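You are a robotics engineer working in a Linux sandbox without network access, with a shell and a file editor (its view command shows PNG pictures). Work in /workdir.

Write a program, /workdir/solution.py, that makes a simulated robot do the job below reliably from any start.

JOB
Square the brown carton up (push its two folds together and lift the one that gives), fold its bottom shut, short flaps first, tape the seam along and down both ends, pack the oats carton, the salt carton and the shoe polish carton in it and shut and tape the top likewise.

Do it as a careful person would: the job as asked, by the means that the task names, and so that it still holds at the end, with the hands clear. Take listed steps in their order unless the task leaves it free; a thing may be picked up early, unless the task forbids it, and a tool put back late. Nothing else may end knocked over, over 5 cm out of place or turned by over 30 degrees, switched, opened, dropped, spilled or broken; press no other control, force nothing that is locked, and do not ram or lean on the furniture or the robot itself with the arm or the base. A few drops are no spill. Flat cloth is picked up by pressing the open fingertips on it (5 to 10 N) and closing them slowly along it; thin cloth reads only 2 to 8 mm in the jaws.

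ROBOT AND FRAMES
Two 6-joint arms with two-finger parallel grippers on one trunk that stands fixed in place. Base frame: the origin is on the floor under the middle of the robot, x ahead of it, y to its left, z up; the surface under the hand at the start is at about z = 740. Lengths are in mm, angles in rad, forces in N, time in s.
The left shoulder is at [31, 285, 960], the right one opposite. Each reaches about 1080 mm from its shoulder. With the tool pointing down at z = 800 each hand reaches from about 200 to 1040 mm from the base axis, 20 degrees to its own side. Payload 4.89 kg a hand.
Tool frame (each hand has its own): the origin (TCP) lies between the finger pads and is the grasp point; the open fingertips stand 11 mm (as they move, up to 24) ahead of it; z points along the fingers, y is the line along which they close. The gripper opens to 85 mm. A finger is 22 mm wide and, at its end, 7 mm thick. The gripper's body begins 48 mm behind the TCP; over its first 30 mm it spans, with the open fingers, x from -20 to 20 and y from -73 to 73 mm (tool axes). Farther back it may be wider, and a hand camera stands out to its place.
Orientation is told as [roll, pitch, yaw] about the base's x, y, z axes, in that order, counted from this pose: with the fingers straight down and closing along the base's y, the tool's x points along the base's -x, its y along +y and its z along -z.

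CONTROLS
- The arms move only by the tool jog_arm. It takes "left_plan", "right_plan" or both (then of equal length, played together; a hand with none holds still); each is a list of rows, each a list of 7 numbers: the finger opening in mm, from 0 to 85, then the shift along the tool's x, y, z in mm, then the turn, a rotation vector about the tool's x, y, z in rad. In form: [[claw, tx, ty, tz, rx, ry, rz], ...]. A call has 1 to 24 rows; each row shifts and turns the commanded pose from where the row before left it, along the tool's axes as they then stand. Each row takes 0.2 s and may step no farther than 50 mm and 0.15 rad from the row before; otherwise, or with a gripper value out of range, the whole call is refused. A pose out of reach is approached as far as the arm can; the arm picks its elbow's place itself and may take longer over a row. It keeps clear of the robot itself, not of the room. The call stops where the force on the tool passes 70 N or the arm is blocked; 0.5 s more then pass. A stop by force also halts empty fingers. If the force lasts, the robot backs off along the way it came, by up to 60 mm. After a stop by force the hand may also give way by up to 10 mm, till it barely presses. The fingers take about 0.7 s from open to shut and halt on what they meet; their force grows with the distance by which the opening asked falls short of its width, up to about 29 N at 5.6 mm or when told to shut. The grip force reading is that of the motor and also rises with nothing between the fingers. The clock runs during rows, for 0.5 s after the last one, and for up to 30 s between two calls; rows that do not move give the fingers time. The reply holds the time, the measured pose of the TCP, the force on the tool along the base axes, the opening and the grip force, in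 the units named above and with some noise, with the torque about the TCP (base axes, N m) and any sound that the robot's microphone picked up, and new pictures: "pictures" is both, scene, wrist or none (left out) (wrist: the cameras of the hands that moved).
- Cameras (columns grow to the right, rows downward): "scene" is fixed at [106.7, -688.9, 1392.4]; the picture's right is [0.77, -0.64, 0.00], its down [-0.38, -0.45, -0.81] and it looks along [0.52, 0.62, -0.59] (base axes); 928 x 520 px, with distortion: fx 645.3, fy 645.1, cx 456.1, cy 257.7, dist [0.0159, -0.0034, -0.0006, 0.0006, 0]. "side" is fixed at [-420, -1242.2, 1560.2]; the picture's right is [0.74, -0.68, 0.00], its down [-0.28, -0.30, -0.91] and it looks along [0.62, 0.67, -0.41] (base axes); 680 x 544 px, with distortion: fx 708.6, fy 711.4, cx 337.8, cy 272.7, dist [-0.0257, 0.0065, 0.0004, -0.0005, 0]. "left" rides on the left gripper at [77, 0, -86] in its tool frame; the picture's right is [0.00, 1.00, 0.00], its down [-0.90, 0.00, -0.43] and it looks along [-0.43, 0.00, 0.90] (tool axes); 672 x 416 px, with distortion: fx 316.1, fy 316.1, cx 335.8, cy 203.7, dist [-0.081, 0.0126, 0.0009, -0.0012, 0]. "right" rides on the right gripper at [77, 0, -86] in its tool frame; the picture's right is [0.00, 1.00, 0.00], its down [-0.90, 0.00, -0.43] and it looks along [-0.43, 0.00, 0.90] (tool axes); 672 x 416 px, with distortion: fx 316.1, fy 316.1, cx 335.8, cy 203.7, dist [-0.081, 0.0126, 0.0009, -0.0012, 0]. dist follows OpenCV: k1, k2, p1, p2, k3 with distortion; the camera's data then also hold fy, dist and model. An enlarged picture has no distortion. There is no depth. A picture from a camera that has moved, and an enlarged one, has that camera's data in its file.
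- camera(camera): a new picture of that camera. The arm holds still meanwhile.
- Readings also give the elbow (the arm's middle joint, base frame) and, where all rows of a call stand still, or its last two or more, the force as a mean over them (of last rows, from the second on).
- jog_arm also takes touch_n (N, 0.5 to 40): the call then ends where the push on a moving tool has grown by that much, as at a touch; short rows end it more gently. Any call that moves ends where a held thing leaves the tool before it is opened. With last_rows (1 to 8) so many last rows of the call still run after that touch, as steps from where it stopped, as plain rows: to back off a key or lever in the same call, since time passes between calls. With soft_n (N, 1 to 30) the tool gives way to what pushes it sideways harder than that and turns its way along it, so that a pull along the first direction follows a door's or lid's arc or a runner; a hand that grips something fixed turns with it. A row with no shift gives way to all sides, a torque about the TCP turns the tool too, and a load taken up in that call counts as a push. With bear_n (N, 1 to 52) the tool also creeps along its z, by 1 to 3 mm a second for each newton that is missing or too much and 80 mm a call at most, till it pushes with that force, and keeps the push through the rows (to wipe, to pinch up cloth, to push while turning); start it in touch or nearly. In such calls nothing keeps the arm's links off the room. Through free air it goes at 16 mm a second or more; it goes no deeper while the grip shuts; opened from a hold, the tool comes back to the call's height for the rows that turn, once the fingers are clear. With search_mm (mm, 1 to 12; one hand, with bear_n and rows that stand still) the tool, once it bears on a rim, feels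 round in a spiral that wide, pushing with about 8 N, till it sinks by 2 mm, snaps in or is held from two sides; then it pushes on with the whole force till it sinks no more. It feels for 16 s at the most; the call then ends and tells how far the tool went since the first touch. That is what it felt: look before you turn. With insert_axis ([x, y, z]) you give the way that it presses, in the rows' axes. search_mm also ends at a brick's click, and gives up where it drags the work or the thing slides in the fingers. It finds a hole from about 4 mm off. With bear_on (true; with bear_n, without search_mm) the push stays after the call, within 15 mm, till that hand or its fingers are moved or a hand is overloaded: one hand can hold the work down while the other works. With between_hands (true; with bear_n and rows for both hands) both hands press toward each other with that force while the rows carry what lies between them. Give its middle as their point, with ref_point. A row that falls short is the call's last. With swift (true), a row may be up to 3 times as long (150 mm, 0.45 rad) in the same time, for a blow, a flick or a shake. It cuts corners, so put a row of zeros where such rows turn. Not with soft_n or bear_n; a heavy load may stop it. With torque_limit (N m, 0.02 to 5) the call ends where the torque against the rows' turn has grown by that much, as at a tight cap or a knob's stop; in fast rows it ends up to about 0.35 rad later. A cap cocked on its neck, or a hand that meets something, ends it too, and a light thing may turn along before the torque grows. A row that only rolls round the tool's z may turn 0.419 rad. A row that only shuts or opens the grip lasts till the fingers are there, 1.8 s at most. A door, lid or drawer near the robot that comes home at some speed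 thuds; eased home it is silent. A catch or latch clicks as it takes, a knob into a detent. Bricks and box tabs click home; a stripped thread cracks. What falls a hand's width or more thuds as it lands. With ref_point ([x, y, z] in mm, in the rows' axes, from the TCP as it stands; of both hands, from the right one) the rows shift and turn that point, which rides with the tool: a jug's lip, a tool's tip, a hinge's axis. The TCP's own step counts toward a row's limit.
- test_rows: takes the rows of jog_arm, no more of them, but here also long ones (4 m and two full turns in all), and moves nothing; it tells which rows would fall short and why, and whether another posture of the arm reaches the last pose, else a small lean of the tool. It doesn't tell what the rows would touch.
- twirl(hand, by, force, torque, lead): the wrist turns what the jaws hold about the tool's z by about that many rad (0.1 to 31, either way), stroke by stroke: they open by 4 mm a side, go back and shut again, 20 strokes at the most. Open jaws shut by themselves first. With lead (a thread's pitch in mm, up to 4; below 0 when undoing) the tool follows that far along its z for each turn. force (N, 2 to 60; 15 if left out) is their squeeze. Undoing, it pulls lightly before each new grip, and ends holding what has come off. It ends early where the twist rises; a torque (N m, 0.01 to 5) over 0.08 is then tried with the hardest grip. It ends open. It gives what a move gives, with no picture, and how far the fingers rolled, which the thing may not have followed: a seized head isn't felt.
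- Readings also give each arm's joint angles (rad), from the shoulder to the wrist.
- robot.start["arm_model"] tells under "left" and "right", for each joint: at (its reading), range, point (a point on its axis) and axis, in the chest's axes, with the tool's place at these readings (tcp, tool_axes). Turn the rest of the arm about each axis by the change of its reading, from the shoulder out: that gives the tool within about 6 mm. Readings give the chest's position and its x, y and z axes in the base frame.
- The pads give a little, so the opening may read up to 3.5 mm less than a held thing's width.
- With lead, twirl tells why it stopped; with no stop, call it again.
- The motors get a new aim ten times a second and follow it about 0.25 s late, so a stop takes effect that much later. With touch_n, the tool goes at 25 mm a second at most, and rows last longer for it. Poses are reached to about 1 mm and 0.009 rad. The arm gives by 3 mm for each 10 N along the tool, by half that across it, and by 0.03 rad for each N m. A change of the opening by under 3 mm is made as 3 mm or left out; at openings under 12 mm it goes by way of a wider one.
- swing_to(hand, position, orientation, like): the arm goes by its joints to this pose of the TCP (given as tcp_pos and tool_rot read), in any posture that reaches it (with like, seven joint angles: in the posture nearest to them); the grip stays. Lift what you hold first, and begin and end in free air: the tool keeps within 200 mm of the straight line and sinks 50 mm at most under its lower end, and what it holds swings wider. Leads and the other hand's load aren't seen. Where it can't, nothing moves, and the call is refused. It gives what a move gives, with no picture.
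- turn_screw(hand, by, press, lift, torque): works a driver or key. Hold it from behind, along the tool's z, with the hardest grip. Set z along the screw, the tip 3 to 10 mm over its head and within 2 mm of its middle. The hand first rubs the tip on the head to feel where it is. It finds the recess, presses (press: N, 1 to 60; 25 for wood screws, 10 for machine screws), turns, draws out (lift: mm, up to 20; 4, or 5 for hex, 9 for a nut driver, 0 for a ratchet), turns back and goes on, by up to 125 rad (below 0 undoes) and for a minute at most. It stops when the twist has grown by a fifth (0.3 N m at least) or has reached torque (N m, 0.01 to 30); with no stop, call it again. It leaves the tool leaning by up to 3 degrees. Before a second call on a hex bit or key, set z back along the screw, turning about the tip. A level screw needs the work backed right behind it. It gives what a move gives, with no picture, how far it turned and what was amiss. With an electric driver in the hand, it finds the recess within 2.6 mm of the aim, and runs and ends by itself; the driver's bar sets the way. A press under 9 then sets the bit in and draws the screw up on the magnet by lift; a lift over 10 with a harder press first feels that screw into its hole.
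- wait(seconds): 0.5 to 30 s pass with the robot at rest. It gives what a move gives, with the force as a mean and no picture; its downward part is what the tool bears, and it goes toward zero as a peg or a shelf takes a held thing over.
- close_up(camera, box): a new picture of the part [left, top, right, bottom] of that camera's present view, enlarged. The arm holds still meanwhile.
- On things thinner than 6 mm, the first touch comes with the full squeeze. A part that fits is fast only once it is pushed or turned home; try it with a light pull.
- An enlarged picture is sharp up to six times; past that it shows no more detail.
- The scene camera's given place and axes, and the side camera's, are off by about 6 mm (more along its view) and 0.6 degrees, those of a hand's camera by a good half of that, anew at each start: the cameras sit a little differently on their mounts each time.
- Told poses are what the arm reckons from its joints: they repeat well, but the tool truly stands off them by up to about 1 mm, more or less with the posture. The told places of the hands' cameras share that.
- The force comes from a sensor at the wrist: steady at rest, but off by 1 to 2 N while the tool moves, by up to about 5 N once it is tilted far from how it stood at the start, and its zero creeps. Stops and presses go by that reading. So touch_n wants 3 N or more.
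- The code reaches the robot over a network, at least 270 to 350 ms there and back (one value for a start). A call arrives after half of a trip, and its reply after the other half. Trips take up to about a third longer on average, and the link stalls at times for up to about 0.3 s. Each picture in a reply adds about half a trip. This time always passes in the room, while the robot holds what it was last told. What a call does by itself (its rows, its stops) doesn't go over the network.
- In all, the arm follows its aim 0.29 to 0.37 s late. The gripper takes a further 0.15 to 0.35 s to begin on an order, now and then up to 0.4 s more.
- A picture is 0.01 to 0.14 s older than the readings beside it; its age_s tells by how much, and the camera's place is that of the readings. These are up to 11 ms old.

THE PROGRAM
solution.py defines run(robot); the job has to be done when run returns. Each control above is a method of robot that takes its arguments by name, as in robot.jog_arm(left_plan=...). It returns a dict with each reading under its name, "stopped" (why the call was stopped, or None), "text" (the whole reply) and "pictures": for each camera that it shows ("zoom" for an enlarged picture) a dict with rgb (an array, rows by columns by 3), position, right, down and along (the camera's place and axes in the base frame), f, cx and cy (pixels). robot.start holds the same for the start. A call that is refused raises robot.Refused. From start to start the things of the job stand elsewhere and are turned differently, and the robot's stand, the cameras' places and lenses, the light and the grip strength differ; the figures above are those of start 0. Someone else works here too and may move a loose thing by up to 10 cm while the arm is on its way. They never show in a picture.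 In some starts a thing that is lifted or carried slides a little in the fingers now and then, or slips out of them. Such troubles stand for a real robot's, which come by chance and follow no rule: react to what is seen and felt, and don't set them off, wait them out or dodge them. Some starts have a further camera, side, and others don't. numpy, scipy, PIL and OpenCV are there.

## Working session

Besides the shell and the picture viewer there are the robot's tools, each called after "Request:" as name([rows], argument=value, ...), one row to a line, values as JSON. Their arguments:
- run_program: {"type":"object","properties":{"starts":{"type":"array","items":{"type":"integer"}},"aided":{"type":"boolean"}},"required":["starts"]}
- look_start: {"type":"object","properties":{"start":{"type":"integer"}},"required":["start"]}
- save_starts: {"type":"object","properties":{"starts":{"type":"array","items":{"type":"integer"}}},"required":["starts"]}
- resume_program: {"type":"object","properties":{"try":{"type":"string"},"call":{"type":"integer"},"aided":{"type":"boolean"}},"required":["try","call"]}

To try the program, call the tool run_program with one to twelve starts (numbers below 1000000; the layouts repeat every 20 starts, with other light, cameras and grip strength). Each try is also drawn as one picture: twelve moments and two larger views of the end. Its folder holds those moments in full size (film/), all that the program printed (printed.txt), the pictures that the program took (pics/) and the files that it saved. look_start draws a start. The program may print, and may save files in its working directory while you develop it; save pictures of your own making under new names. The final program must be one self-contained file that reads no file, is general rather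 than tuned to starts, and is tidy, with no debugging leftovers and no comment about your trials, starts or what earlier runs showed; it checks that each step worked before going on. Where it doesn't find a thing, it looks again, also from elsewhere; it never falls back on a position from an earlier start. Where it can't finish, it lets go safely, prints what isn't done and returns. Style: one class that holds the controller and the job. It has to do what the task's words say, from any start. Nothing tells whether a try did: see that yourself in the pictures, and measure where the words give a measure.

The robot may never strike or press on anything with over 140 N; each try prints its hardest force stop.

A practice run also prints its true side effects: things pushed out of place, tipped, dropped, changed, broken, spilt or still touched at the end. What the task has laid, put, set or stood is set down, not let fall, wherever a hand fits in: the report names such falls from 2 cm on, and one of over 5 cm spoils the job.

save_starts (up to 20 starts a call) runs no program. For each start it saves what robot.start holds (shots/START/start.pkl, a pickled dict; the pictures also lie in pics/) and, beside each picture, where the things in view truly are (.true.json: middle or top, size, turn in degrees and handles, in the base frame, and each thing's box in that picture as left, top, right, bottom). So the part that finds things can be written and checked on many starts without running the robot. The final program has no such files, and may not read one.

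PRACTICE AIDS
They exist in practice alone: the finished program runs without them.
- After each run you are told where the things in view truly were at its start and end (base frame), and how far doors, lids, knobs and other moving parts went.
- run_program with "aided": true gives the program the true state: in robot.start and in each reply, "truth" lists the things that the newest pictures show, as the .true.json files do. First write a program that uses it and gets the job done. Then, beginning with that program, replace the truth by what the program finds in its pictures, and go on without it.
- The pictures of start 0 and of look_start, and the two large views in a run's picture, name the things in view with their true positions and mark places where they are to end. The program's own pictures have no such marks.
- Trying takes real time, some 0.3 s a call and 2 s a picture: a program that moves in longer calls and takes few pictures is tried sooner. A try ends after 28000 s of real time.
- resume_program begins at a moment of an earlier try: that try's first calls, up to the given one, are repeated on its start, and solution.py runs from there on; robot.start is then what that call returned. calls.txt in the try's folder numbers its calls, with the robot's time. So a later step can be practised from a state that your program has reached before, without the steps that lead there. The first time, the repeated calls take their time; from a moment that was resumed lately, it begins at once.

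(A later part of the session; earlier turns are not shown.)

```bash
cd /workdir; cat src/a_head.py src/b_move.py
```

```text
"""Square a flat carton up, tape its bottom, pack three goods in it and tape its top.

Lengths are in mm, forces in N and angles in degrees unless a name says otherwise.
A pose is (position, axes) or (position, axes, finger opening).
The carton's axes: u along its length towards the right hand, v across it, z up.
"""
from contextlib import suppress

import cv2
import numpy as np
from scipy.optimize import least_squares
from scipy.spatial.transform import Rotation

X, Y, Z = np.eye(3)
HANDS = ("left", "right")
DOWN = np.diag([-1.0, 1.0, -1.0])

# The carton: half sizes over the walls, and each flap's hinge (out from and over the middle).
HALF_LENGTH, HALF_WIDTH, HALF_HEIGHT = 123.7, 88.3, 50.5
LONG_WALL, SHORT_WALL, FLAP = 240.0, 170.0, 86.0
SHORT_HINGE, LONG_HINGE = (122.0, 46.0), (86.5, 50.5)
SHUT, FLOOR = 52.5, 8.5
HALF_FLAT = (LONG_WALL + SHORT_WALL) / 2
SEAM_YAW = -45.0

# The tape gun in its own axes: from its middle, x towards the roller and z along the roll's axle.
GUN_LYING, GUN_YAW = 29.0, 155.0
GUN_NOSE, GUN_DRAWN, GUN_TAIL = 133.0, -85.0, -132.0
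GUN_HANDLE = np.array([-108.0, 0.0, 0.0])
GUN_GRIP = np.array([-72.0, 0.0, 2.0])
GUN_ROLL = np.array([17.0, 27.0, 0.0])
GUN_ROLLER = np.array([121.0, -33.0, 0.0])
GUN_HULL = np.array([[-173.0, 0.0, -GUN_LYING], [GUN_NOSE, 0.0, -GUN_LYING], [GUN_NOSE, 0.0, GUN_LYING]])
GUN_HELD = np.array([[1.0, 0.0, 1.0], [0.0, -2 ** 0.5, 0.0], [1.0, 0.0, -1.0]]) / 2 ** 0.5

# The ways that the gun can rest, on either side and then on its edges: its axes, its middle's height
# and the yaw at which the arm can right it.
UPRIGHT, FLIPPED = 0, 1
GUN_RESTS = [(Rotation.from_euler("xy", (roll, pitch), degrees=True).as_matrix(), height, yaw)
             for roll, pitch, height, yaw in ((0, 0, GUN_LYING, 20.0), (180, -3, 30.0, 135.0), (-90, -21, 72.0, 20.0),
                                              (-90, 50, 83.0, 20.0), (90, -7, 31.0, 200.0))]

# What a pixel shows.
HIDDEN, OTHER, TABLE, CARD, RED, AMBER, PINK, WHITE, DARK = range(9)
GUN_KINDS = (RED, PINK), (TABLE, CARD, AMBER, DARK, WHITE)

# How high over its foot a good is gripped; each good's size and the pixel kinds of its faces.
GOOD_GRIP = 27.0
GOODS = {
    "salt": ((95.0, 52.0, 36.0), (PINK,)),
    "oats": ((130.0, 55.0, 40.0), (WHITE,)),
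    "shoe polish": ((75.0, 52.0, 30.0), (DARK, OTHER)),
}

# Top views of the table: corner, cells along x and y, and a cell's size.
MAP_CORNER, MAP_CELLS, CELL = np.array([250.0, -900.0]), (280, 470), 3.0


def unit(vector):
    return np.asarray(vector, float) / np.linalg.norm(vector)


def turn(axis, degrees):
    return Rotation.from_rotvec(unit(axis) * np.radians(degrees)).as_matrix()


def cos(degrees):
    return np.cos(np.radians(degrees))


def sin(degrees):
    return np.sin(np.radians(degrees))


def heading(yaw):
    return np.array([cos(yaw), sin(yaw), 0.0])


def bearing(vector):
    return np.degrees(np.arctan2(vector[1], vector[0]))


def wrap(degrees, middle=0.0, period=360.0):
    return (degrees - middle + period / 2) % period - period / 2 + middle


def leaning(camera_side, lean=0.0):
    """Tool axes with the fingers down and the wrist leaning towards the camera's side."""
    x = cos(lean) * camera_side - sin(lean) * Z
    z = -sin(lean) * camera_side - cos(lean) * Z
    return np.column_stack([x, np.cross(z, x), z])


def tip_reach(gap):
    """How far the fingertips stand ahead of the TCP."""
    return np.sqrt(57.0 ** 2 - (gap / 2 - 5) ** 2) - 33.0


def tip_at(point, axes, gap, x=0.0, y=0.0, back=0.0):
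    """The pose that brings a point of the fingers, given from their tips, to a place."""
    return point - axes @ np.array([x, y, tip_reach(gap) - back]), axes, gap


def shifted(pose, shift):
    return (pose[0] + shift, *pose[1:])


def looking(place, target):
    """The pose that puts a hand's camera at a place, with the target clear above the fingers."""
    away = place - target
    slant = np.degrees(np.arctan2(np.hypot(*away[:2]), away[2]))
    axes = leaning(unit(away * [1, 1, 0]), slant - 15.0)
    return place - axes @ np.array([77.0, 0.0, -86.0]), axes, 85.0


def flank(middle, yaw, roll, out, side):
    """Open fingers by one end wall of the carton, rolled about its length."""
    u = heading(yaw)
    return tip_at(middle + side * out * u, turn(u, roll) @ leaning(side * u, 30.0), 85.0, x=-11)


def box_faces(low, high):
    """The six faces of a box between two corners."""
    corners = np.array([[x, y, z] for x in (low[0], high[0]) for y in (low[1], high[1])
                        for z in (low[2], high[2])], float)
    return corners[[[0, 1, 3, 2], [4, 5, 7, 6], [0, 1, 5, 4], [2, 3, 7, 6], [0, 2, 6, 4], [1, 3, 7, 5]]]


def flat_faces():
    """The upper layer of the flat carton, from its middle on the table."""
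    faces = []
    for length, near, far in ((207.0, -50.5, 50.5), (203.0, -137.2, -50.5), (203.0, 50.5, 137.2)):
        faces.append([[-length, near, 2.0], [length, near, 9.0], [length, far, 9.0], [-length, far, 2.0]])
    return np.array(faces)


def carton_faces(upper, lower):
    """Walls and flaps of the squared carton about its middle; flap angles go +u, -u, +v, -v."""
    faces = []
    for out, angle in zip((X, -X, Y, -Y), upper):
        along = np.cross(Z, out)
        short = out[0] != 0
        depth, half = (HALF_LENGTH, HALF_WIDTH) if short else (HALF_WIDTH, HALF_LENGTH)
        height = (SHORT_HINGE if short else LONG_HINGE)[1]
        strips = [(out * depth - HALF_HEIGHT * Z, out * depth + HALF_HEIGHT * Z, half - 1.5)]
        for up, fold in ((Z, angle), (-Z, lower)):
            hinge = out * (depth - 1.0) + height * up
            strips.append((hinge, hinge + FLAP * (cos(fold) * up - sin(fold) * out), half - 5.0))
        for start, end, width in strips:
            faces.append([start - width * along, start + width * along,
                          end + width * along, end - width * along])
    return np.array(faces)


def disc(middle, radius, heights):
    return np.array([middle + radius * heading(yaw) + height * Z for height in heights for yaw in range(0, 360, 20)])


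def gun_faces(radius=37.3, heights=(22.0,)):
    """The gun's handle and discs round the roll's axle, in its own axes; left alone, its red parts."""
    faces = list(box_faces((-65, -10.5, -13), (65, 10.5, 13)) + GUN_HANDLE)
    for height in heights:
        rim = disc(GUN_ROLL, radius, (height, height))
        faces += [[GUN_ROLL + height * Z, *rim[i:i + 3]] for i in range(0, 18, 2)]
    return np.array(faces)


def gun_parts():
    """The corners and the colours of the gun's parts, from its side plate upwards."""
    tape = disc(GUN_ROLL + 53.0 * heading(20.0), 1.0, (-22.0, 22.0))
    plate = [[x, y, -28.0] for x, y in ((-55, -19), (-55, 37), (48, 37), (127, -40))]
    return [(np.array(plate), HIDDEN), (disc(GUN_ROLL, 37.3, (-23.0,)), RED),
            (np.r_[disc(GUN_ROLLER, 12.5, (-22.0, 22.0)), tape], AMBER), (disc(GUN_ROLL, 53.0, (-22.0, 22.0)), AMBER),
            (gun_faces()[:6].reshape(-1, 3), RED), (disc(GUN_ROLL, 37.3, (23.0,)), RED)]


def placed(faces, x, y, z, yaw):
    return faces @ turn(Z, yaw).T + np.array([x, y, z])


def patch(half_x, half_y, middle=(0.0, 0.0)):
    """Points about 10 mm apart that cover a rectangle."""
    xs, ys = (np.linspace(-half, half, int(half / 5) + 2) for half in (half_x, half_y))
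    return np.array([[middle[0] + x, middle[1] + y, 0.0] for x in xs for y in ys])


def distance_to(taken):
    """For each cell of a top view, how far it is to the nearest taken one."""
    return cv2.distanceTransform(np.uint8(~taken), cv2.DIST_L2, 5) * CELL


class Trouble(Exception):
    """A step did not go as it should."""


class Slipped(Exception):
    """A held thing left the fingers."""


class CartonPacker:
    """Controller and job."""

    def __init__(self, robot):
        self.robot = robot
        self.reading = robot.start
        self.aim = {hand: self.pose(hand) for hand in HANDS}
        self.gap = {hand: 85.0 for hand in HANDS}
        self.held = {hand: None for hand in HANDS}
        self.mount = {hand: np.zeros(6) for hand in HANDS}
        self.green = {}
        self.heard = ""
        self.table = 740.0
        chest = np.array(robot.start["chest position"], float)
        self.shoulder = {hand: chest + robot.start["arm_model"][hand]["point"][0] for hand in HANDS}

    # ------------------------------------------------------------------ moving

    def pose(self, hand):
        axes = Rotation.from_euler("xyz", self.reading[hand + "_tool_rot"]).as_matrix() @ DOWN
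        return np.array(self.reading[hand + "_tcp_pos"], float), axes

    def force(self, hand):
        return np.array(self.reading[hand + "_ft_force"], float)

    def steady_force(self, hand):
        self.reading = self.robot.wait(seconds=0.5)
        return self.force(hand)

    def is_empty(self, hand):
        return self.reading[hand + "_grip_force"] < 1.5 or self.reading[hand + "_finger_gap"] < 10.0

    def split(self, paths, step):
        """Cut the hands' way points into an equal number of short steps."""
        steps = {hand: [] for hand in paths}
        last = {hand: (*self.aim[hand], self.gap[hand]) for hand in paths}
        for index in range(max(map(len, paths.values()))):
            legs, count = {}, 1
            for hand, path in paths.items():
                goal = (*path[min(index, len(path) - 1)], last[hand][2])[:3]
                shift = goal[0] - last[hand][0]
                spin = Rotation.from_matrix(last[hand][1].T @ goal[1]).as_rotvec()
                count = max(count, int(np.ceil(max(np.linalg.norm(shift) / step, np.linalg.norm(spin) / 0.14))))
                legs[hand] = goal, shift, spin
            for hand, (goal, shift, spin) in legs.items():
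                position, axes, _ = last[hand]
                for part in np.arange(1, count + 1) / count:
                    steps[hand].append((position + part * shift,
                                        axes @ Rotation.from_rotvec(part * spin).as_matrix(), goal[2]))
                last[hand] = goal
        return steps

    def rows(self, hand, steps):
        rows = []
        for position, axes, gap in steps:
            before, was = self.aim[hand]
            spin = Rotation.from_matrix(was.T @ axes).as_rotvec()
            rows.append([float(value) for value in (gap, *(was.T @ (position - before)), *spin)])
            self.aim[hand], self.gap[hand] = (position, axes), float(gap)
        return rows

    def move(self, left=None, right=None, step=40.0, touch=None, loaded=False):
        """Move through way points; True if a touch of that many newtons ended the move.

        A loaded move keeps the aim, and so the push; any other takes the reached pose as the aim.
        """
        paths = {hand: path if isinstance(path, list) else [path]
                 for hand, path in zip(HANDS, (left, right)) if path is not None}
        options = {} if touch is None else {"touch_n": touch}
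        moved, restarts = list(paths), 0
        while all(paths.values()):
            steps = self.split(paths, step)
            plans = {hand + "_plan": self.rows(hand, path[:24]) for hand, path in steps.items()}
            self.reading = self.robot.jog_arm(**plans, **options)
            self.heard += str(self.reading.get("heard", ""))
            stop, done = self.reading["stopped"], 24
            if stop:
                count = len(next(iter(steps.values())))
                steps = {hand: steps.get(hand, count * [(*self.aim[hand], self.gap[hand])]) for hand in HANDS}
                self.aim = {hand: self.pose(hand) for hand in HANDS}
                if "left the tool" not in stop:
                    if touch is None:
                        raise Trouble("an arm was stopped: " + stop)
                    return True
                restarts += 1
                if any(self.held[hand] and self.is_empty(hand) for hand in HANDS):
                    self.held = dict.fromkeys(HANDS)
                    raise Slipped("a held thing left the fingers")
                if restarts > 3:
                    raise Trouble("an arm was stopped again and again")
                done = int(np.argmin(sum(
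                    np.array([self.distance(pose, self.aim[hand]) for pose in path[:24]])
                    for hand, path in steps.items())))
            else:
                missed = max(self.distance(self.pose(hand), self.aim[hand]) for hand in moved) > 25.0
                if missed or not loaded:
                    self.aim.update({hand: self.pose(hand) for hand in moved})
                if missed:
                    raise Trouble("a pose is out of reach")
            paths = {hand: path[done:] for hand, path in steps.items()}
        return False

    @staticmethod
    def distance(first, second):
        angle = Rotation.from_matrix(first[1].T @ second[1]).magnitude()
        return np.linalg.norm(first[0] - second[0]) + 150.0 * angle

    def stretch(self, hand, pose):
        """The distance from the shoulder to the forearm's end in a pose, and the way the arm points."""
        wrist = pose[0] - 242.0 * pose[1][:, 2] - self.shoulder[hand]
        aside = np.arcsin(min(133.0 / np.hypot(*wrist[:2]), 1.0)) * (1 if hand == "left" else -1)
        way = heading(bearing(wrist) + np.degrees(aside))
        end = wrist - 100.0 * unit(np.cross(pose[1][:, 2], np.cross(Z, way)))
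        return np.hypot(end @ way, end[2]), way

    def twist(self, hand, pose):
        """The angle of the arm's last joint in a pose."""
        link = np.cross(pose[1][:, 2], np.cross(Z, self.stretch(hand, pose)[1]))
        return bearing(-link @ pose[1])

    def within_reach(self, hand, pose, most=800.0):
        """A pose in free air, moved level as far as it takes for the arm to reach it with ease."""
        for _ in range(3):
            stretch, way = self.stretch(hand, pose)
            pose = shifted(pose, (np.clip(stretch, 230.0, most) - stretch) * way)
        return pose

    def flight(self, hand, goal, height):
        """Way points up, across and down to a pose, turning the way that the wrist can go."""
        ends = []
        for position, axes in (self.aim[hand], goal[:2]):
            hinge = np.cross(-Z, axes[:, 2])
            lean = hinge * np.arccos(np.clip(-axes[2, 2], -1, 1)) / max(np.linalg.norm(hinge), 1e-9)
            side = -Rotation.from_rotvec(-lean).apply(axes[:, 0])
            yaw = wrap(bearing(side), bearing(self.stretch(hand, (position, axes))[1]))
            ends.append(np.r_[position[:2], max(position[2], height), lean, yaw])
        path = [(ends[0][:3], self.aim[hand][1])]
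        for state in np.linspace(*ends, 5)[1:]:
            axes = Rotation.from_rotvec(state[3:6]).as_matrix() @ turn(Z, state[6]) @ DOWN
            path.append((state[:3], axes, *goal[2:]))
        return [self.within_reach(hand, pose) for pose in path] + [goal]

    def travel(self, left=None, right=None, clear=330.0):
        """Take the hands to poses, crossing at least so high over the table."""
        self.move(**{hand: self.flight(hand, goal, self.table + clear)
                     for hand, goal in zip(HANDS, (left, right)) if goal is not None}, step=48.0)

    def feel_down(self, hand, depth):
        """Lower a hand until it touches, and tell how far it sank."""
        start = self.aim[hand]
        if not self.move(**{hand: shifted(start, -depth * Z)}, step=1.5, touch=4.0):
            raise Trouble("nothing was felt under the fingers")
        return start[0][2] - self.aim[hand][0][2]

    def stroke(self, hand, shift):
        """Draw the fingers along by a shift while they keep bearing lightly on what they touch."""
        steps = [(*shifted(self.aim[hand], part * shift), self.gap[hand]) for part in np.linspace(-0.2, 1, 24).clip(0)]
        self.reading = self.robot.jog_arm(**{hand + "_plan": self.rows(hand, steps)}, bear_n=5.0)
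        self.aim[hand] = self.pose(hand)

    def grip(self, hand, gap):
        """Open or shut the fingers and return the opening that they reach."""
        self.move(**{hand: (*self.aim[hand], gap)}, loaded=True)
        return self.reading[hand + "_finger_gap"]

    def let_go(self, hand, gap, back=90.0):
        """Open the fingers and draw them back along their length."""
        self.held[hand] = None
        self.grip(hand, gap)
        self.move(**{hand: shifted(self.aim[hand], -back * self.aim[hand][1][:, 2])}, step=15.0)
```

Request:
resume_program(try="055_start135", call=170, aided=true)

```text
start 135: the program ran to its end; ended at 702 s after 81 calls; force stops 0; side effects: order oats was dropped, not set down; oats carton was let fall 18 cm into its place; picture: runs/065_start135/film.png
truly, at the start (base frame, mm): brown carton middle [720.0, -241.0, 742.0], turned -102.0 degrees; oats carton middle [786.0, 69.0, 760.0], turned 71.0 degrees; brown carton inside top [676.0, -231.0, 828.0], turned -102.0 degrees; salt carton middle [654.0, 86.0, 758.0], turned -80.0 degrees; shoe polish carton middle [624.0, -35.0, 755.0], turned 119.0 degrees; brown carton back bottom flap middle [592.0, -387.0, 752.0], turned to 0.0 degrees (shut 90.0, open 0.0); brown carton right bottom flap middle [588.0, -422.0, 745.0], turned to -0.0 degrees (shut 90.0, open 0.0); brown carton back wall middle [684.0, -407.0, 752.0], turned to 178.0 degrees (shut 90.0, open 0.0); brown carton right wall middle [676.0, -441.0, 745.0], turned to 2.0 degrees (shut 90.0, open 0.0); brown carton back top flap middle [775.0, -427.0, 752.0], turned to 0.0 degrees (shut 90.0, open 0.0); brown carton right top flap middle [764.0, -460.0, 745.0], turned to -0.0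 degrees (shut 90.0, open 0.0); brown carton front bottom flap middle [628.0, -221.0, 742.0], turned to 0.0 degrees (shut 90.0, open 0.0); eight tile middle [690.0, 310.0, 777.0], turned -90.0 degrees; brown carton left bottom flap middle [640.0, -187.0, 749.0], turned to 0.0 degrees (shut 90.0, open 0.0); brown carton left wall middle [728.0, -207.0, 749.0], turned to 2.0 degrees (shut 90.0, open 0.0); seven tile middle [760.0, 310.0, 777.0], turned -90.0 degrees
truly, at the end (base frame, mm): brown carton middle [692.0, -198.0, 792.0], turned -45.0 degrees; oats carton middle [708.0, 14.0, 774.0], turned -114.0 degrees; brown carton inside top [630.0, -259.0, 748.0], turned -45.0 degrees; salt carton middle [654.0, 87.0, 758.0], turned -80.0 degrees; shoe polish carton middle [624.0, -35.0, 755.0], turned 119.0 degrees; brown carton front top flap middle [692.0, -198.0, 886.0], turned to 0.2 degrees (shut 90.0, open 0.0); brown carton back top flap middle [570.0, -320.0, 887.0], turned to 1.1 degrees (shut 90.0, open 0.0); brown carton left top flap middle [545.0, -173.0, 883.0], turned to -0.0 degrees (shut 90.0, open 0.0); leaflet middle [999.0, -235.0, 873.0], turned -91.0 degrees; brown carton right top flap middle [717.0, -345.0, 883.0], turned to -0.0 degrees (shut 90.0, open 0.0); brown carton left wall middle [545.0, -173.0, 793.0], turned to 89.7 degrees (shut 90.0, open 0.0); brown carton front bottom flap middle [661.0, -228.0, 742.0], turned to 89.9 degrees (shut 90.0, open 0.0); brown carton back wall middle [569.0, -321.0, 793.0], turned to 90.3 degrees (shut 90.0, open 0.0); brown carton right wall middle [716.0, -346.0, 793.0], turned to 89.7 degrees (shut 90.0, open 0.0); brown carton left bottom flap middle [575.0, -204.0, 746.0], turned to 89.7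 degrees (shut 90.0, open 0.0); brown carton right bottom flap middle [686.0, -315.0, 746.0], turned to 89.7 degrees (shut 90.0, open 0.0)
truly, parts that move: brown carton back bottom flap turns from 90 (shut) to 0 (open) degrees: 0 at the start, 0 to 89.8 on the way, 89.8 at the end; brown carton right bottom flap turns from 90 (shut) to 0 (open) degrees: -0 at the start, -0 to 89.7 on the way, 89.7 at the end; brown carton back wall turns from 90 (shut) to 0 (open) degrees: 178 at the start, 90.3 to 178 on the way, 90.3 at the end; brown carton right wall turns from 90 (shut) to 0 (open) degrees: 2 at the start, 2 to 89.7 on the way, 89.7 at the end; brown carton back top flap turns from 90 (shut) to 0 (open) degrees: 0 at the start, 0 to 1.1 on the way, 1.1 at the end; brown carton right top flap turns from 90 (shut) to 0 (open) degrees: -0 at the start, -0 to -0 on the way, -0 at the end; brown carton front bottom flap turns from 90 (shut) to 0 (open) degrees: 0 at the start, 0 to 89.9 on the way, 89.9 at the end; brown carton left bottom flap turns from 90 (shut) to 0 (open) degrees: 0 at the start, 0 to 89.7 on the way, 89.7 at the end

194 on oats u-170 v211 z54 t4 [202 aside] [224 aside] [241 aside] [251 reach travel] [251 travel<take_good: a pose is out of reach] FAILED ['drops', 'take_good', 'travel', 'move']
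```

```bash
cd /workdir; cat src/c_see.py
```

```text
    # ------------------------------------------------------------------ seeing

    def view(self, hand):
        return self.read_picture(hand, self.robot.camera(camera=hand)["pictures"][hand])

    def read_picture(self, hand, picture):
        """A hand camera's picture with its geometry and the kind of each pixel."""
        view = {
            "hand": hand,
            "place": np.array(picture["position"], float),
            "axes": np.array([picture[key] for key in ("right", "down", "along")], float),
            "focal": np.array([picture["f"], picture.get("fy", picture["f"])]),
            "centre": np.array([picture["cx"], picture["cy"]]),
            "lens": picture.get("dist", (0.0,) * 5),
        }
        colour = np.log(cv2.GaussianBlur(np.float32(picture["rgb"]), (0, 0), 0.7) + 4.0)
        light = colour[..., 1]
        tone = np.dstack([colour[..., 0] - light, colour[..., 2] - light, light])
        greenish = tone[(tone[..., 0] < -0.15) & (tone[..., 1] < 0.02) & (light > 3.8)]
        if len(greenish) > 0.04 * light.size or hand not in self.green:
            self.green[hand] = np.median(greenish, axis=0)
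        red, blue, light = np.moveaxis(tone - self.green[hand], 2, 0)
        kinds = np.full(light.shape, OTHER, np.uint8)
        kinds[light > 0.15] = WHITE
        kinds[light < -0.55] = DARK
        green = np.uint8((red < 0.13) & (red + blue < 0.14) & (blue > -0.17) & (light > -0.9))
        kinds[cv2.morphologyEx(green, cv2.MORPH_OPEN, np.ones((5, 5), np.uint8)) > 0] = TABLE
        kinds[(red > 0.24) & (blue < -0.08) & (light > -1.2)] = CARD
        kinds[(red > 0.36) & (blue > 0.12)] = PINK
        kinds[(red > 0.4) & (blue < -0.48)] = AMBER
        kinds[(red > 0.72) & (blue > -0.25) & (blue < 0.25 * red)] = RED
        position, axes = self.pose(hand)
        inner = self.reading[hand + "_finger_gap"] / 2
        tip = tip_reach(2 * inner)
        for side in (1, -1):
            finger = [[x * half, side * y, z] for x in (1, -1) for half, y, z in (
                (14, inner - 3, tip + 3), (14, inner + 11, tip + 3), (22, inner + 26, tip - 40),
                (22, inner - 12, tip - 45), (22, 78, -55), (22, 0, -62))]
            hull = cv2.convexHull(np.int32(self.project(view, position + finger @ axes.T)))
            cv2.fillConvexPoly(kinds, hull, HIDDEN)
        return dict(view, kinds=kinds, red=red, blue=blue, light=light)

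    def project(self, view, points):
        """Pixels of points in the base frame."""
        mount = self.mount[view["hand"]]
        axes = Rotation.from_rotvec(np.radians(mount[3:])).as_matrix() @ view["axes"]
        local = (points - view["place"]) @ axes.T + mount[:3]
        x, y = np.moveaxis(np.clip(local[..., :2] / np.maximum(local[..., 2:], 1.0), -4, 4), -1, 0)
        k1, k2, p1, p2, _ = view["lens"]
        square = np.minimum(x * x + y * y, 2.5)
        gain = 1 + k1 * square + k2 * square ** 2
        bent = np.stack([x * gain + 2 * p1 * x * y + p2 * (square + 2 * x * x),
                         y * gain + 2 * p2 * x * y + p1 * (square + 2 * y * y)], axis=-1)
        return bent * view["focal"] + view["centre"]

    def sample(self, view, points, layer="kinds"):
        column, row = np.moveaxis(np.rint(self.project(view, points)).astype(int), -1, 0)
        rows, columns = view["kinds"].shape
        seen = (column >= 0) & (column < columns) & (row >= 0) & (row < rows)
        return np.where(seen, view[layer][np.clip(row, 0, rows - 1), np.clip(column, 0, columns - 1)], HIDDEN)

    def grid(self, height):
        cells = np.moveaxis(np.indices(MAP_CELLS), 0, -1) * CELL + MAP_CORNER
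        return np.dstack([cells, np.full(MAP_CELLS, self.table + height)])

    def top_views(self, views, height):
        """What each view shows on the map's cells at a height over the table."""
        grid = self.grid(height)
        return np.array([self.sample(view, grid) for view in views])

    @staticmethod
    def share(tops, kinds):
        return np.isin(tops, kinds).sum(axis=0) / np.maximum((tops != HIDDEN).sum(axis=0), 1)

    @staticmethod
    def edge_points(faces):
        parts = np.linspace(0.08, 0.92, 8)[:, None]
        return (faces[:, :, None] + parts * (np.roll(faces, -1, axis=1) - faces)[:, :, None]).reshape(-1, 3)

    def match_outline(self, view, faces, sides, reach):
        """Pair the points on a model's outline with the nearest edges across it in a view."""
        points = self.edge_points(faces)
        pixels = self.project(view, points)
        along = np.repeat(np.diff(pixels.reshape(-1, 8, 2)[:, ::7], axis=1)[:, 0], 8, axis=0)
        length = np.linalg.norm(along, axis=1)
        normals = along[:, ::-1] * [1, -1] / np.maximum(length, 1e-6)[:, None]
        shape = np.zeros(view["kinds"].shape, np.float32)
        for polygon in pixels.reshape(len(faces), -1, 2):
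            corners = np.int32(np.round(cv2.convexHull(np.float32(polygon)) * 8))
            cv2.fillConvexPoly(shape, corners, 1.0, shift=3)

        def across(image, offsets):
            at = np.float32(pixels[:, None] + offsets[:, None] * normals[:, None])
            return cv2.remap(image, at[..., 0], at[..., 1], cv2.INTER_LINEAR)

        cover = across(shape, np.array([-2.5, 2.5]))
        normals *= np.sign(cover[:, 0] - cover[:, 1])[:, None]
        outline = (abs(cover[:, 0] - cover[:, 1]) > 0.9) & (length > 4)
        outline &= across(np.float32(view["kinds"] != HIDDEN), np.array([-4.0, 4.0])).min(axis=1) > 0.9
        offsets = np.arange(-reach - 3, reach + 3.1, 0.5)
        profile = across(sides, offsets)
        steps = cv2.filter2D(profile, -1, np.float32([[1] * 6 + [0] + [-1] * 6]) / 12)[:, 6:-6]
        best = np.argmax(steps - 0.15 * abs(offsets[6:-6]) / reach, axis=1)
        found = np.flatnonzero(outline & (steps[np.arange(len(best)), best] > 0.62))
        edges = pixels[found] + offsets[6:-6][best[found], None] * normals[found]
        return found, normals[found], edges, int(outline.sum())

    def fit(self, views, model, guess, spread, inside, outside, reaches=(12, 8, 5, 3)):
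        """Fit a model's outline to the views; gives its values and the share of it that was met."""
        sides = [np.float32(np.isin(view["kinds"], inside)) - np.isin(view["kinds"], outside) for view in views]
        values = guess = np.array(guess, float)

        def misses(values):
            points = self.edge_points(model(values))
            return [((self.project(view, points[found]) - edges) * normals).sum(axis=1)
                    for view, (found, normals, edges, _) in zip(views, matches)]

        def cost(values):
            softened = np.concatenate(misses(values)) / scale
            return np.r_[np.sign(softened) * np.sqrt(np.log1p(softened ** 2)), 0.7 * (values - guess) / spread]

        for reach in reaches:
            faces, scale = model(values), max(1.0, reach / 4)
            matches = [self.match_outline(view, faces, image, reach) for view, image in zip(views, sides)]
            values = values + least_squares(lambda change: cost(values + change), np.zeros(len(guess)),
                                            x_scale=spread, max_nfev=12).x
        met = sum((abs(miss) < 2.0).sum() for miss in misses(values))
        return values, met / max(sum(match[3] for match in matches), 30)

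    @staticmethod
    def best_matches(layers, yaws, count):
        """Places (x, y, yaw) where patterns of points lie best on maps; layers are (map, points, weight)."""
        scores = []
        for yaw in yaws:
            score = 0.0
            for image, points, weight in layers:
                cells = np.rint(points @ turn(Z, yaw).T / CELL).astype(int)
                half = abs(cells).max()
                kernel = np.zeros((2 * half + 1,) * 2, np.float32)
                np.add.at(kernel, (cells[:, 0] + half, cells[:, 1] + half), weight / len(points))
                score = score + cv2.filter2D(np.float32(image), -1, kernel, borderType=cv2.BORDER_CONSTANT)
            scores.append(score)
        scores, places = np.array(scores), []
        for _ in range(count):
            index, row, column = np.unravel_index(np.argmax(scores), scores.shape)
            places.append(np.r_[MAP_CORNER + CELL * np.array([row, column]), yaws[index]])
            scores[:, max(row - 12, 0):row + 13, max(column - 12, 0):column + 13] = -np.inf
        return places

    @staticmethod
    def border(half_x, half_y):
        points = patch(half_x, half_y)
        return points[(abs(points[:, :2]) > [half_x - 1, half_y - 1]).any(axis=1)]

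    def guess_flat(self, views):
        card = self.share(self.top_views(views, 7.0), (CARD,))
        layers = [(card, patch(200, 131), 1.0), (card, self.border(214, 145), -0.5)]
        return self.best_matches(layers, np.arange(-180.0, 0.0, 4.0), 1)[0]

    def find_flat(self, views, calibrate=False):
        """Middle and yaw of the flat carton; it can also serve to true up the cameras' mounts."""
        def model(values):
            if calibrate:
                self.mount = {"left": values[3:9], "right": values[9:]}
            return placed(flat_faces(), values[0], values[1], self.table, values[2])

        spread = [15.0, 15.0, 5.0] + calibrate * 2 * [2.5, 2.5, 3.0, 0.3, 0.3, 0.3]
        guess = np.r_[self.guess_flat(views), self.mount["left"], self.mount["right"]][:len(spread)]
        values, met = self.fit(views, model, guess, spread, (CARD,), (TABLE, OTHER, WHITE, PINK))
        model(values)
        return values[:3] if met > 0.6 else None

    def on_good(self, points, place):
        """Points of a good, given from the middle of its foot, when that is at (x, y, yaw, rise over the table)."""
        return placed(points, place[0], place[1], self.table + place[3], place[2])

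    def fit_good(self, views, good, colours, reaches):
        """Fit the outline of a good: (x, y, yaw, rise over the table, length, width, height)."""
        faces = box_faces(good[4:] * [-0.5, -0.5, 0.0], good[4:] * [0.5, 0.5, 1.0])
        outside = [kind for kind in (TABLE, CARD, PINK, WHITE, DARK) if kind not in colours]
        inside = [kind for kind in range(OTHER, DARK + 1) if kind not in outside]
        place, met = self.fit(views, lambda place: self.on_good(faces, np.r_[place, good[3]]), good[:3],
                              [10.0, 10.0, 10.0], inside, outside, reaches)
        return np.r_[place, good[3:]], met

    def guess_good(self, views, size, rise, colours, near):
        """The three likeliest places of a good that rests in one way, each with a score."""
        half = np.array(size) / 2
        face, ring = patch(*half[:2] - 4), self.border(*half[:2] + 10)
        tops = self.top_views(views, rise + size[2])
        table = np.minimum(2 * self.share(tops, (TABLE,)), 1.0)
        colour = self.share(tops, colours)
        if near is not None:
            colour -= 3.0 * (np.linalg.norm(self.grid(0.0)[..., :2] - near[:2], axis=2) > 300)
        layers = [(colour, face, 0.4), (table, face, -1.0), (table, ring, 1.0)]
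        for guess in self.best_matches(layers, np.arange(0.0, 180.0, 10.0), 3):
            good, met = self.fit_good(views, np.r_[guess, rise, size], colours, (8, 5, 3))
            top, around = ([self.sample(view, self.on_good(points, good)) for view in views]
                           for points in (face + size[2] * Z, ring + half[2] * Z))
            coloured = self.share(np.concatenate(top), colours)
            apart = np.any(np.equal(around, TABLE), axis=0).mean()
            yield (met + 0.5 * apart + min(coloured, 0.4)) * (coloured > 0.25), good

    def find_good(self, views, name, near=None):
        """A good that lies flat anywhere on the table; near a place also on another face or on another good."""
        (length, width, height), colours = GOODS[name]
        rests = [((length, width, height), 0.0, 0.0), ((length, width, height), 35.0, 0.15),
                 ((length, height, width), 0.0, 0.1), ((width, height, length), 0.0, 0.1)]
        score, *good = max((score - doubt, *good) for size, rise, doubt in rests[:1 if near is None else 4]
                           for score, good in self.guess_good(views, size, rise, colours, near))
        return np.array(good) if score > (1.2 if near is None else 1.2 - 0.1 * len(views)) else None

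    def gun_at(self, points, place, rest):
        """Points of the gun where they are when it rests at a place."""
        axes, height, _ = GUN_RESTS[rest]
        return placed(points @ axes.T, place[0], place[1], self.table + height, place[2])

    def gun_likeness(self, views, place, rest):
        """Draw the gun's red and amber parts; gives the share of each that the views bear out, and their size."""
        agreed, drawn = np.zeros((2, 2))
        parts = [(self.gun_at(points, place, rest), kind) for points, kind in gun_parts()]
        axle = turn(Z, place[2]) @ GUN_RESTS[rest][0][:, 2]
        for view in views:
            picture = np.full_like(view["kinds"], HIDDEN)
            towards = view["place"] - self.gun_at(np.zeros(3), place, rest)
            for points, kind in parts[::1 if towards @ axle > 0 else -1]:
                cv2.fillConvexPoly(picture, cv2.convexHull(np.int32(self.project(view, points))), kind)
            for index, kinds in enumerate(((RED, PINK), (AMBER, CARD))):
                seen = view["kinds"][(picture == kinds[0]) & (view["kinds"] != HIDDEN)]
                agreed[index] += np.sum(seen == kinds[0]) + 0.5 * np.sum(seen == kinds[1])
                drawn[index] += len(seen)
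        return agreed / np.maximum(drawn, 200.0), drawn

    def find_gun(self, views):
        """Middle and yaw of the tape gun that lies the right way up."""
        hub, handle = (self.top_views(views, GUN_LYING + height) for height in (22.0, 8.0))
        sides = np.concatenate([patch(45, 1, (-120, side)) for side in (22, -22)])
        layers = [(self.share(handle, (RED, PINK)), patch(58, 7, GUN_HANDLE), 1.0),
                  (self.share(handle, (TABLE,)), sides, 0.5),
                  (self.share(hub, (RED,)), patch(23, 23, GUN_ROLL), 1.0),
                  (self.share(hub, (AMBER,)), disc(GUN_ROLL, 45.0, (0.0,)), 1.0)]
        guess = self.best_matches(layers, np.arange(-180.0, 180.0, 4.0), 1)[0]
        faces = gun_faces()
        place, met = self.fit(views, lambda place: self.gun_at(faces, place, UPRIGHT), guess,
                              [10.0, 10.0, 5.0], *GUN_KINDS)
        return place if met > 0.5 else None

    def guess_gun(self, views, rolls, rest):
        """The three likeliest places of the gun in one rest, given spots where its roll may be."""
        marks = [(np.outer(np.linspace(-165.0, -65.0, 6), X), (RED,)),
                 (disc(GUN_ROLL, 45.0, (-15.0,))[:10], (AMBER, RED)),
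                 (GUN_ROLLER + np.outer(np.linspace(-15.0, 15.0, 3), Z), (AMBER,))]
        places = [np.r_[-self.gun_at(GUN_ROLL, (0.0, 0.0, yaw), rest)[:2], yaw] for yaw in range(0, 360, 6)]
        scores = np.array([
            sum(np.isin(self.sample(view, rolls[:, None] + self.gun_at(points, place, rest)), kinds).mean(axis=1)
                for view in views for points, kinds in marks) for place in places])
        for _ in range(3):
            index, roll = np.unravel_index(np.argmax(scores), scores.shape)
            yield places[index] + rolls[roll]
            scores[np.arange(index - 2, index + 3) % len(places)] = 0.0

    def find_fallen_gun(self, views):
        """Middle and yaw of the tape gun however it rests on the table, and the way that it rests."""
        amber = cv2.blur(np.float32(self.share(self.top_views(views, 45.0), (AMBER,))), (35, 35))
        rolls = self.grid(0.0)[::2, ::2][amber[::2, ::2] >= 0.4 * amber.max()] * [1, 1, 0]
        faces, found = gun_faces(53.0, (-22.0, -8.0, 8.0, 22.0)), []
        for rest in range(len(GUN_RESTS)):
            for guess in self.guess_gun(views, rolls[::len(rolls) // 900 + 1], rest):
                place, _ = self.fit(views, lambda place: self.gun_at(faces, place, rest), guess,
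                                    [10.0, 10.0, 6.0], (RED, PINK, AMBER), (TABLE, CARD, DARK))
                shares, sizes = self.gun_likeness(views, place, rest)
                found.append(((shares - 0.5) @ sizes, min(shares), rest, *place))
        _, share, rest, *place = max(found)
        return (np.array(place), rest) if share > 0.4 else None

    def find_carton(self, views, guess, flaps, flap_spread):
        """The squared carton near a guess of it, with its shear and its upper flaps' angles."""
        def model(values):
            x, y, yaw, shear = values[:4]
            faces = carton_faces(values[4:], 90.0 if guess["stance"] == "upright" else 0.0)
            faces = faces @ np.array([[1, 0, 0], [cos(shear), sin(shear), 0], [0, 0, 1]])
            if guess["stance"] == "lying":
                return placed(faces @ turn(X, 90).T, x, y, self.table + HALF_WIDTH * sin(shear), yaw)
            return placed(faces, x, y, guess["middle"][2], yaw)

        spread = [20.0, 20.0, 6.0, 10.0 if guess["stance"] == "lying" else 2.0, *flap_spread]
        best, best_met = None, 0.0
        for offset in [np.zeros(3)] + [70.0 * heading(yaw) for yaw in range(0, 360, 60)]:
            start = [*(guess["middle"] + offset)[:2], guess["yaw"], guess["shear"], *flaps]
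            values, met = self.fit(views, model, start, spread, (CARD, AMBER),
                                   (TABLE, OTHER, WHITE, PINK, DARK), (30, 18, 10, 6, 3))
            if met > best_met:
                best, best_met = values, met
            if met > 0.75:
                break
        if best_met < 0.55:
            return None
        middle = np.r_[best[:2], guess["middle"][2]]
        return dict(guess, middle=middle, yaw=best[2], shear=best[3], flaps=best[4:])

    def look(self, **poses):
        self.travel(**{hand: self.within_reach(hand, pose) for hand, pose in poses.items()})
        return [self.view(hand) for hand in poses]

    def search(self, what, find, target, hands=HANDS, out=330.0, over=400.0):
        """Look at a place from one side after another until the thing is found."""
        views = []
        for side, farther in ((135.0, 1.0), (90.0, 1.0), (170.0, 1.25)):
            places = {"left": heading(side), "right": heading(-side)}
            views = views[-2:] + self.look(**{
                hand: looking(target + out * places[hand] + farther * over * Z, target) for hand in hands})
            found = find(views)
            if found is not None:
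                return found
        raise Trouble(f"the {what} was not found")

    def see_carton(self, flaps=(0.0,) * 4, flap_spread=(6.0,) * 4, hands=HANDS):
        self.carton = self.search("carton", lambda views: self.find_carton(views, self.carton, flaps, flap_spread),
                                  self.carton["middle"] + 10.0 * Z, hands)

    def survey(self):
        """Find the carton, the goods, the gun and the free part of the table."""
        def over(x, y, to_y):
            return looking(np.array([x, y, self.table + 540.0]), np.array([x, to_y, self.table]))

        views = self.look(left=over(620.0, 60.0, -130.0), right=over(620.0, -400.0, -250.0))
        x, y, _ = self.guess_flat(views)
        views += self.look(left=over(620.0, y + 520.0, y + 360.0), right=over(620.0, y - 560.0, y - 400.0))
        for angle in (135.0, 165.0, 100.0):
            middle = np.array([x, y, self.table])
            views += self.look(**{hand: looking(middle + 330.0 * heading(side * angle) + 460.0 * Z, middle)
                                  for hand, side in zip(HANDS, (1, -1))})
            self.flat = self.find_flat(views, calibrate=True)
            self.goods = {name: self.find_good(views, name) for name in GOODS}
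            self.gun = self.find_gun(views)
            if all(found is not None for found in (self.flat, self.gun, *self.goods.values())):
                return self.map_table(views)
        raise Trouble("the carton, the tape gun or one of the goods was not found")

    def cells(self, points):
        cells = np.rint((points[..., :2] - MAP_CORNER) / CELL).astype(int)
        return tuple(np.moveaxis(np.clip(cells, 0, np.array(MAP_CELLS) - 1), -1, 0))

    def footprint(self, points, place, margin):
        mask = np.zeros(MAP_CELLS, np.uint8)
        mask[self.cells(placed(points, place[0], place[1], 0.0, place[2]))] = 1
        return distance_to(mask > 0) <= margin

    def low_things(self, margin):
        """The cells that lie within a margin of the gun or of a good."""
        gun = np.concatenate([patch(65, 12, GUN_HANDLE), patch(55, 55, GUN_ROLL), patch(30, 22, (105, -22))])
        things = [(gun, self.gun)] + [(patch(*good[4:6] / 2 - 4), good) for good in self.goods.values()]
        return np.any([self.footprint(points, place, margin) for points, place in things], axis=0)

    def map_table(self, views):
        """Note the table's near edge, and for each cell the distance to a tall thing and to any thing."""
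        free = self.share(self.top_views(views, 0.0), (TABLE,)) > 0.3
        free |= self.footprint(patch(207, 137), self.flat, 9.0)
        free = cv2.morphologyEx(np.uint8(free), cv2.MORPH_OPEN, np.ones((3, 3), np.uint8)) > 0
        column = self.cells(self.flat)[1]
        first = int(np.median(np.argmax(free[:, max(column - 110, 0):column + 110], axis=0)))
        self.near_edge = MAP_CORNER[0] + CELL * first
        free[:first + 4] = True
        tall = cv2.morphologyEx(np.uint8(~free & ~self.low_things(40.0)), cv2.MORPH_OPEN, np.ones((7, 7), np.uint8))
        self.headroom = distance_to(tall > 0)
        self.room = np.minimum(self.headroom, distance_to(self.low_things(7.0)))

    def watch_goods(self):
        """Look again at the goods, which may have been moved."""
        middle = np.r_[np.mean([good[:2] for good in self.goods.values()], axis=0), self.table]
        views = self.look(left=looking(middle + 110.0 * heading(135.0) + 430.0 * Z, middle))
        for name, near in self.goods.items():
            found = self.find_good(views, name, near)
            self.goods[name] = near if found is None else found
        self.room = np.minimum(self.headroom, distance_to(self.low_things(7.0)))

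    def crowding(self, room, points, place, wanted):
        """By how much points about a place (x, y, yaw) lack the wanted room, summed over them."""
        spots = placed(points, place[0], place[1], 0.0, place[2])
        return np.maximum(wanted - room[self.cells(spots)], 0.0).sum()

    def from_carton(self, spots):
        """The shortest level ways from the standing carton to spots of the table."""
        axes = turn(Z, self.carton["yaw"])
        local = (spots - self.carton["middle"]) @ axes
        half = np.array([HALF_LENGTH, HALF_WIDTH, np.inf])
        return (local - np.clip(local, -half, half)) @ axes.T

    def room_at(self, spots):
        """How far spots of the table are from the carton, from other tall things and from the table's edges."""
        return np.min([self.headroom[self.cells(spots)], np.linalg.norm(self.from_carton(spots), axis=-1),
                       spots[..., 0] - self.near_edge], axis=0)

    def is_cramped(self, pose):
        """Whether the carton is in the way of a hand that points down."""
        outline = np.concatenate([patch(20, 70), patch(75, 25, (20, 0))])
        return np.linalg.norm(self.from_carton(pose[0] + outline @ pose[1].T), axis=1).min() < 8.0

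    def draw_aside(self, hand, top, others=()):
        """Press on the top of a thing that the fingers cannot get at, and draw it by a shift to a freer spot."""
        def room(shift):
            spot = top + shift
            return min([self.room_at(spot), *(np.linalg.norm(spot[:2] - other) - 40.0 for other in others)])

        shift = max((80.0 * heading(yaw) for yaw in range(0, 360, 20)), key=room)
        axes = leaning(unit(self.from_carton(top) + 0.01 * shift), 25.0)
        self.travel(**{hand: tip_at(top + 100.0 * Z, axes, 0.0, x=11)})
        if not self.move(**{hand: tip_at(np.r_[top[:2], self.table + 15.0], axes, 0.0, x=11)}, step=2.5, touch=4.0):
            return np.zeros(2)
        self.stroke(hand, shift)
        self.move(**{hand: shifted(self.aim[hand], 30.0 * Z)})
        return shift[:2]
```

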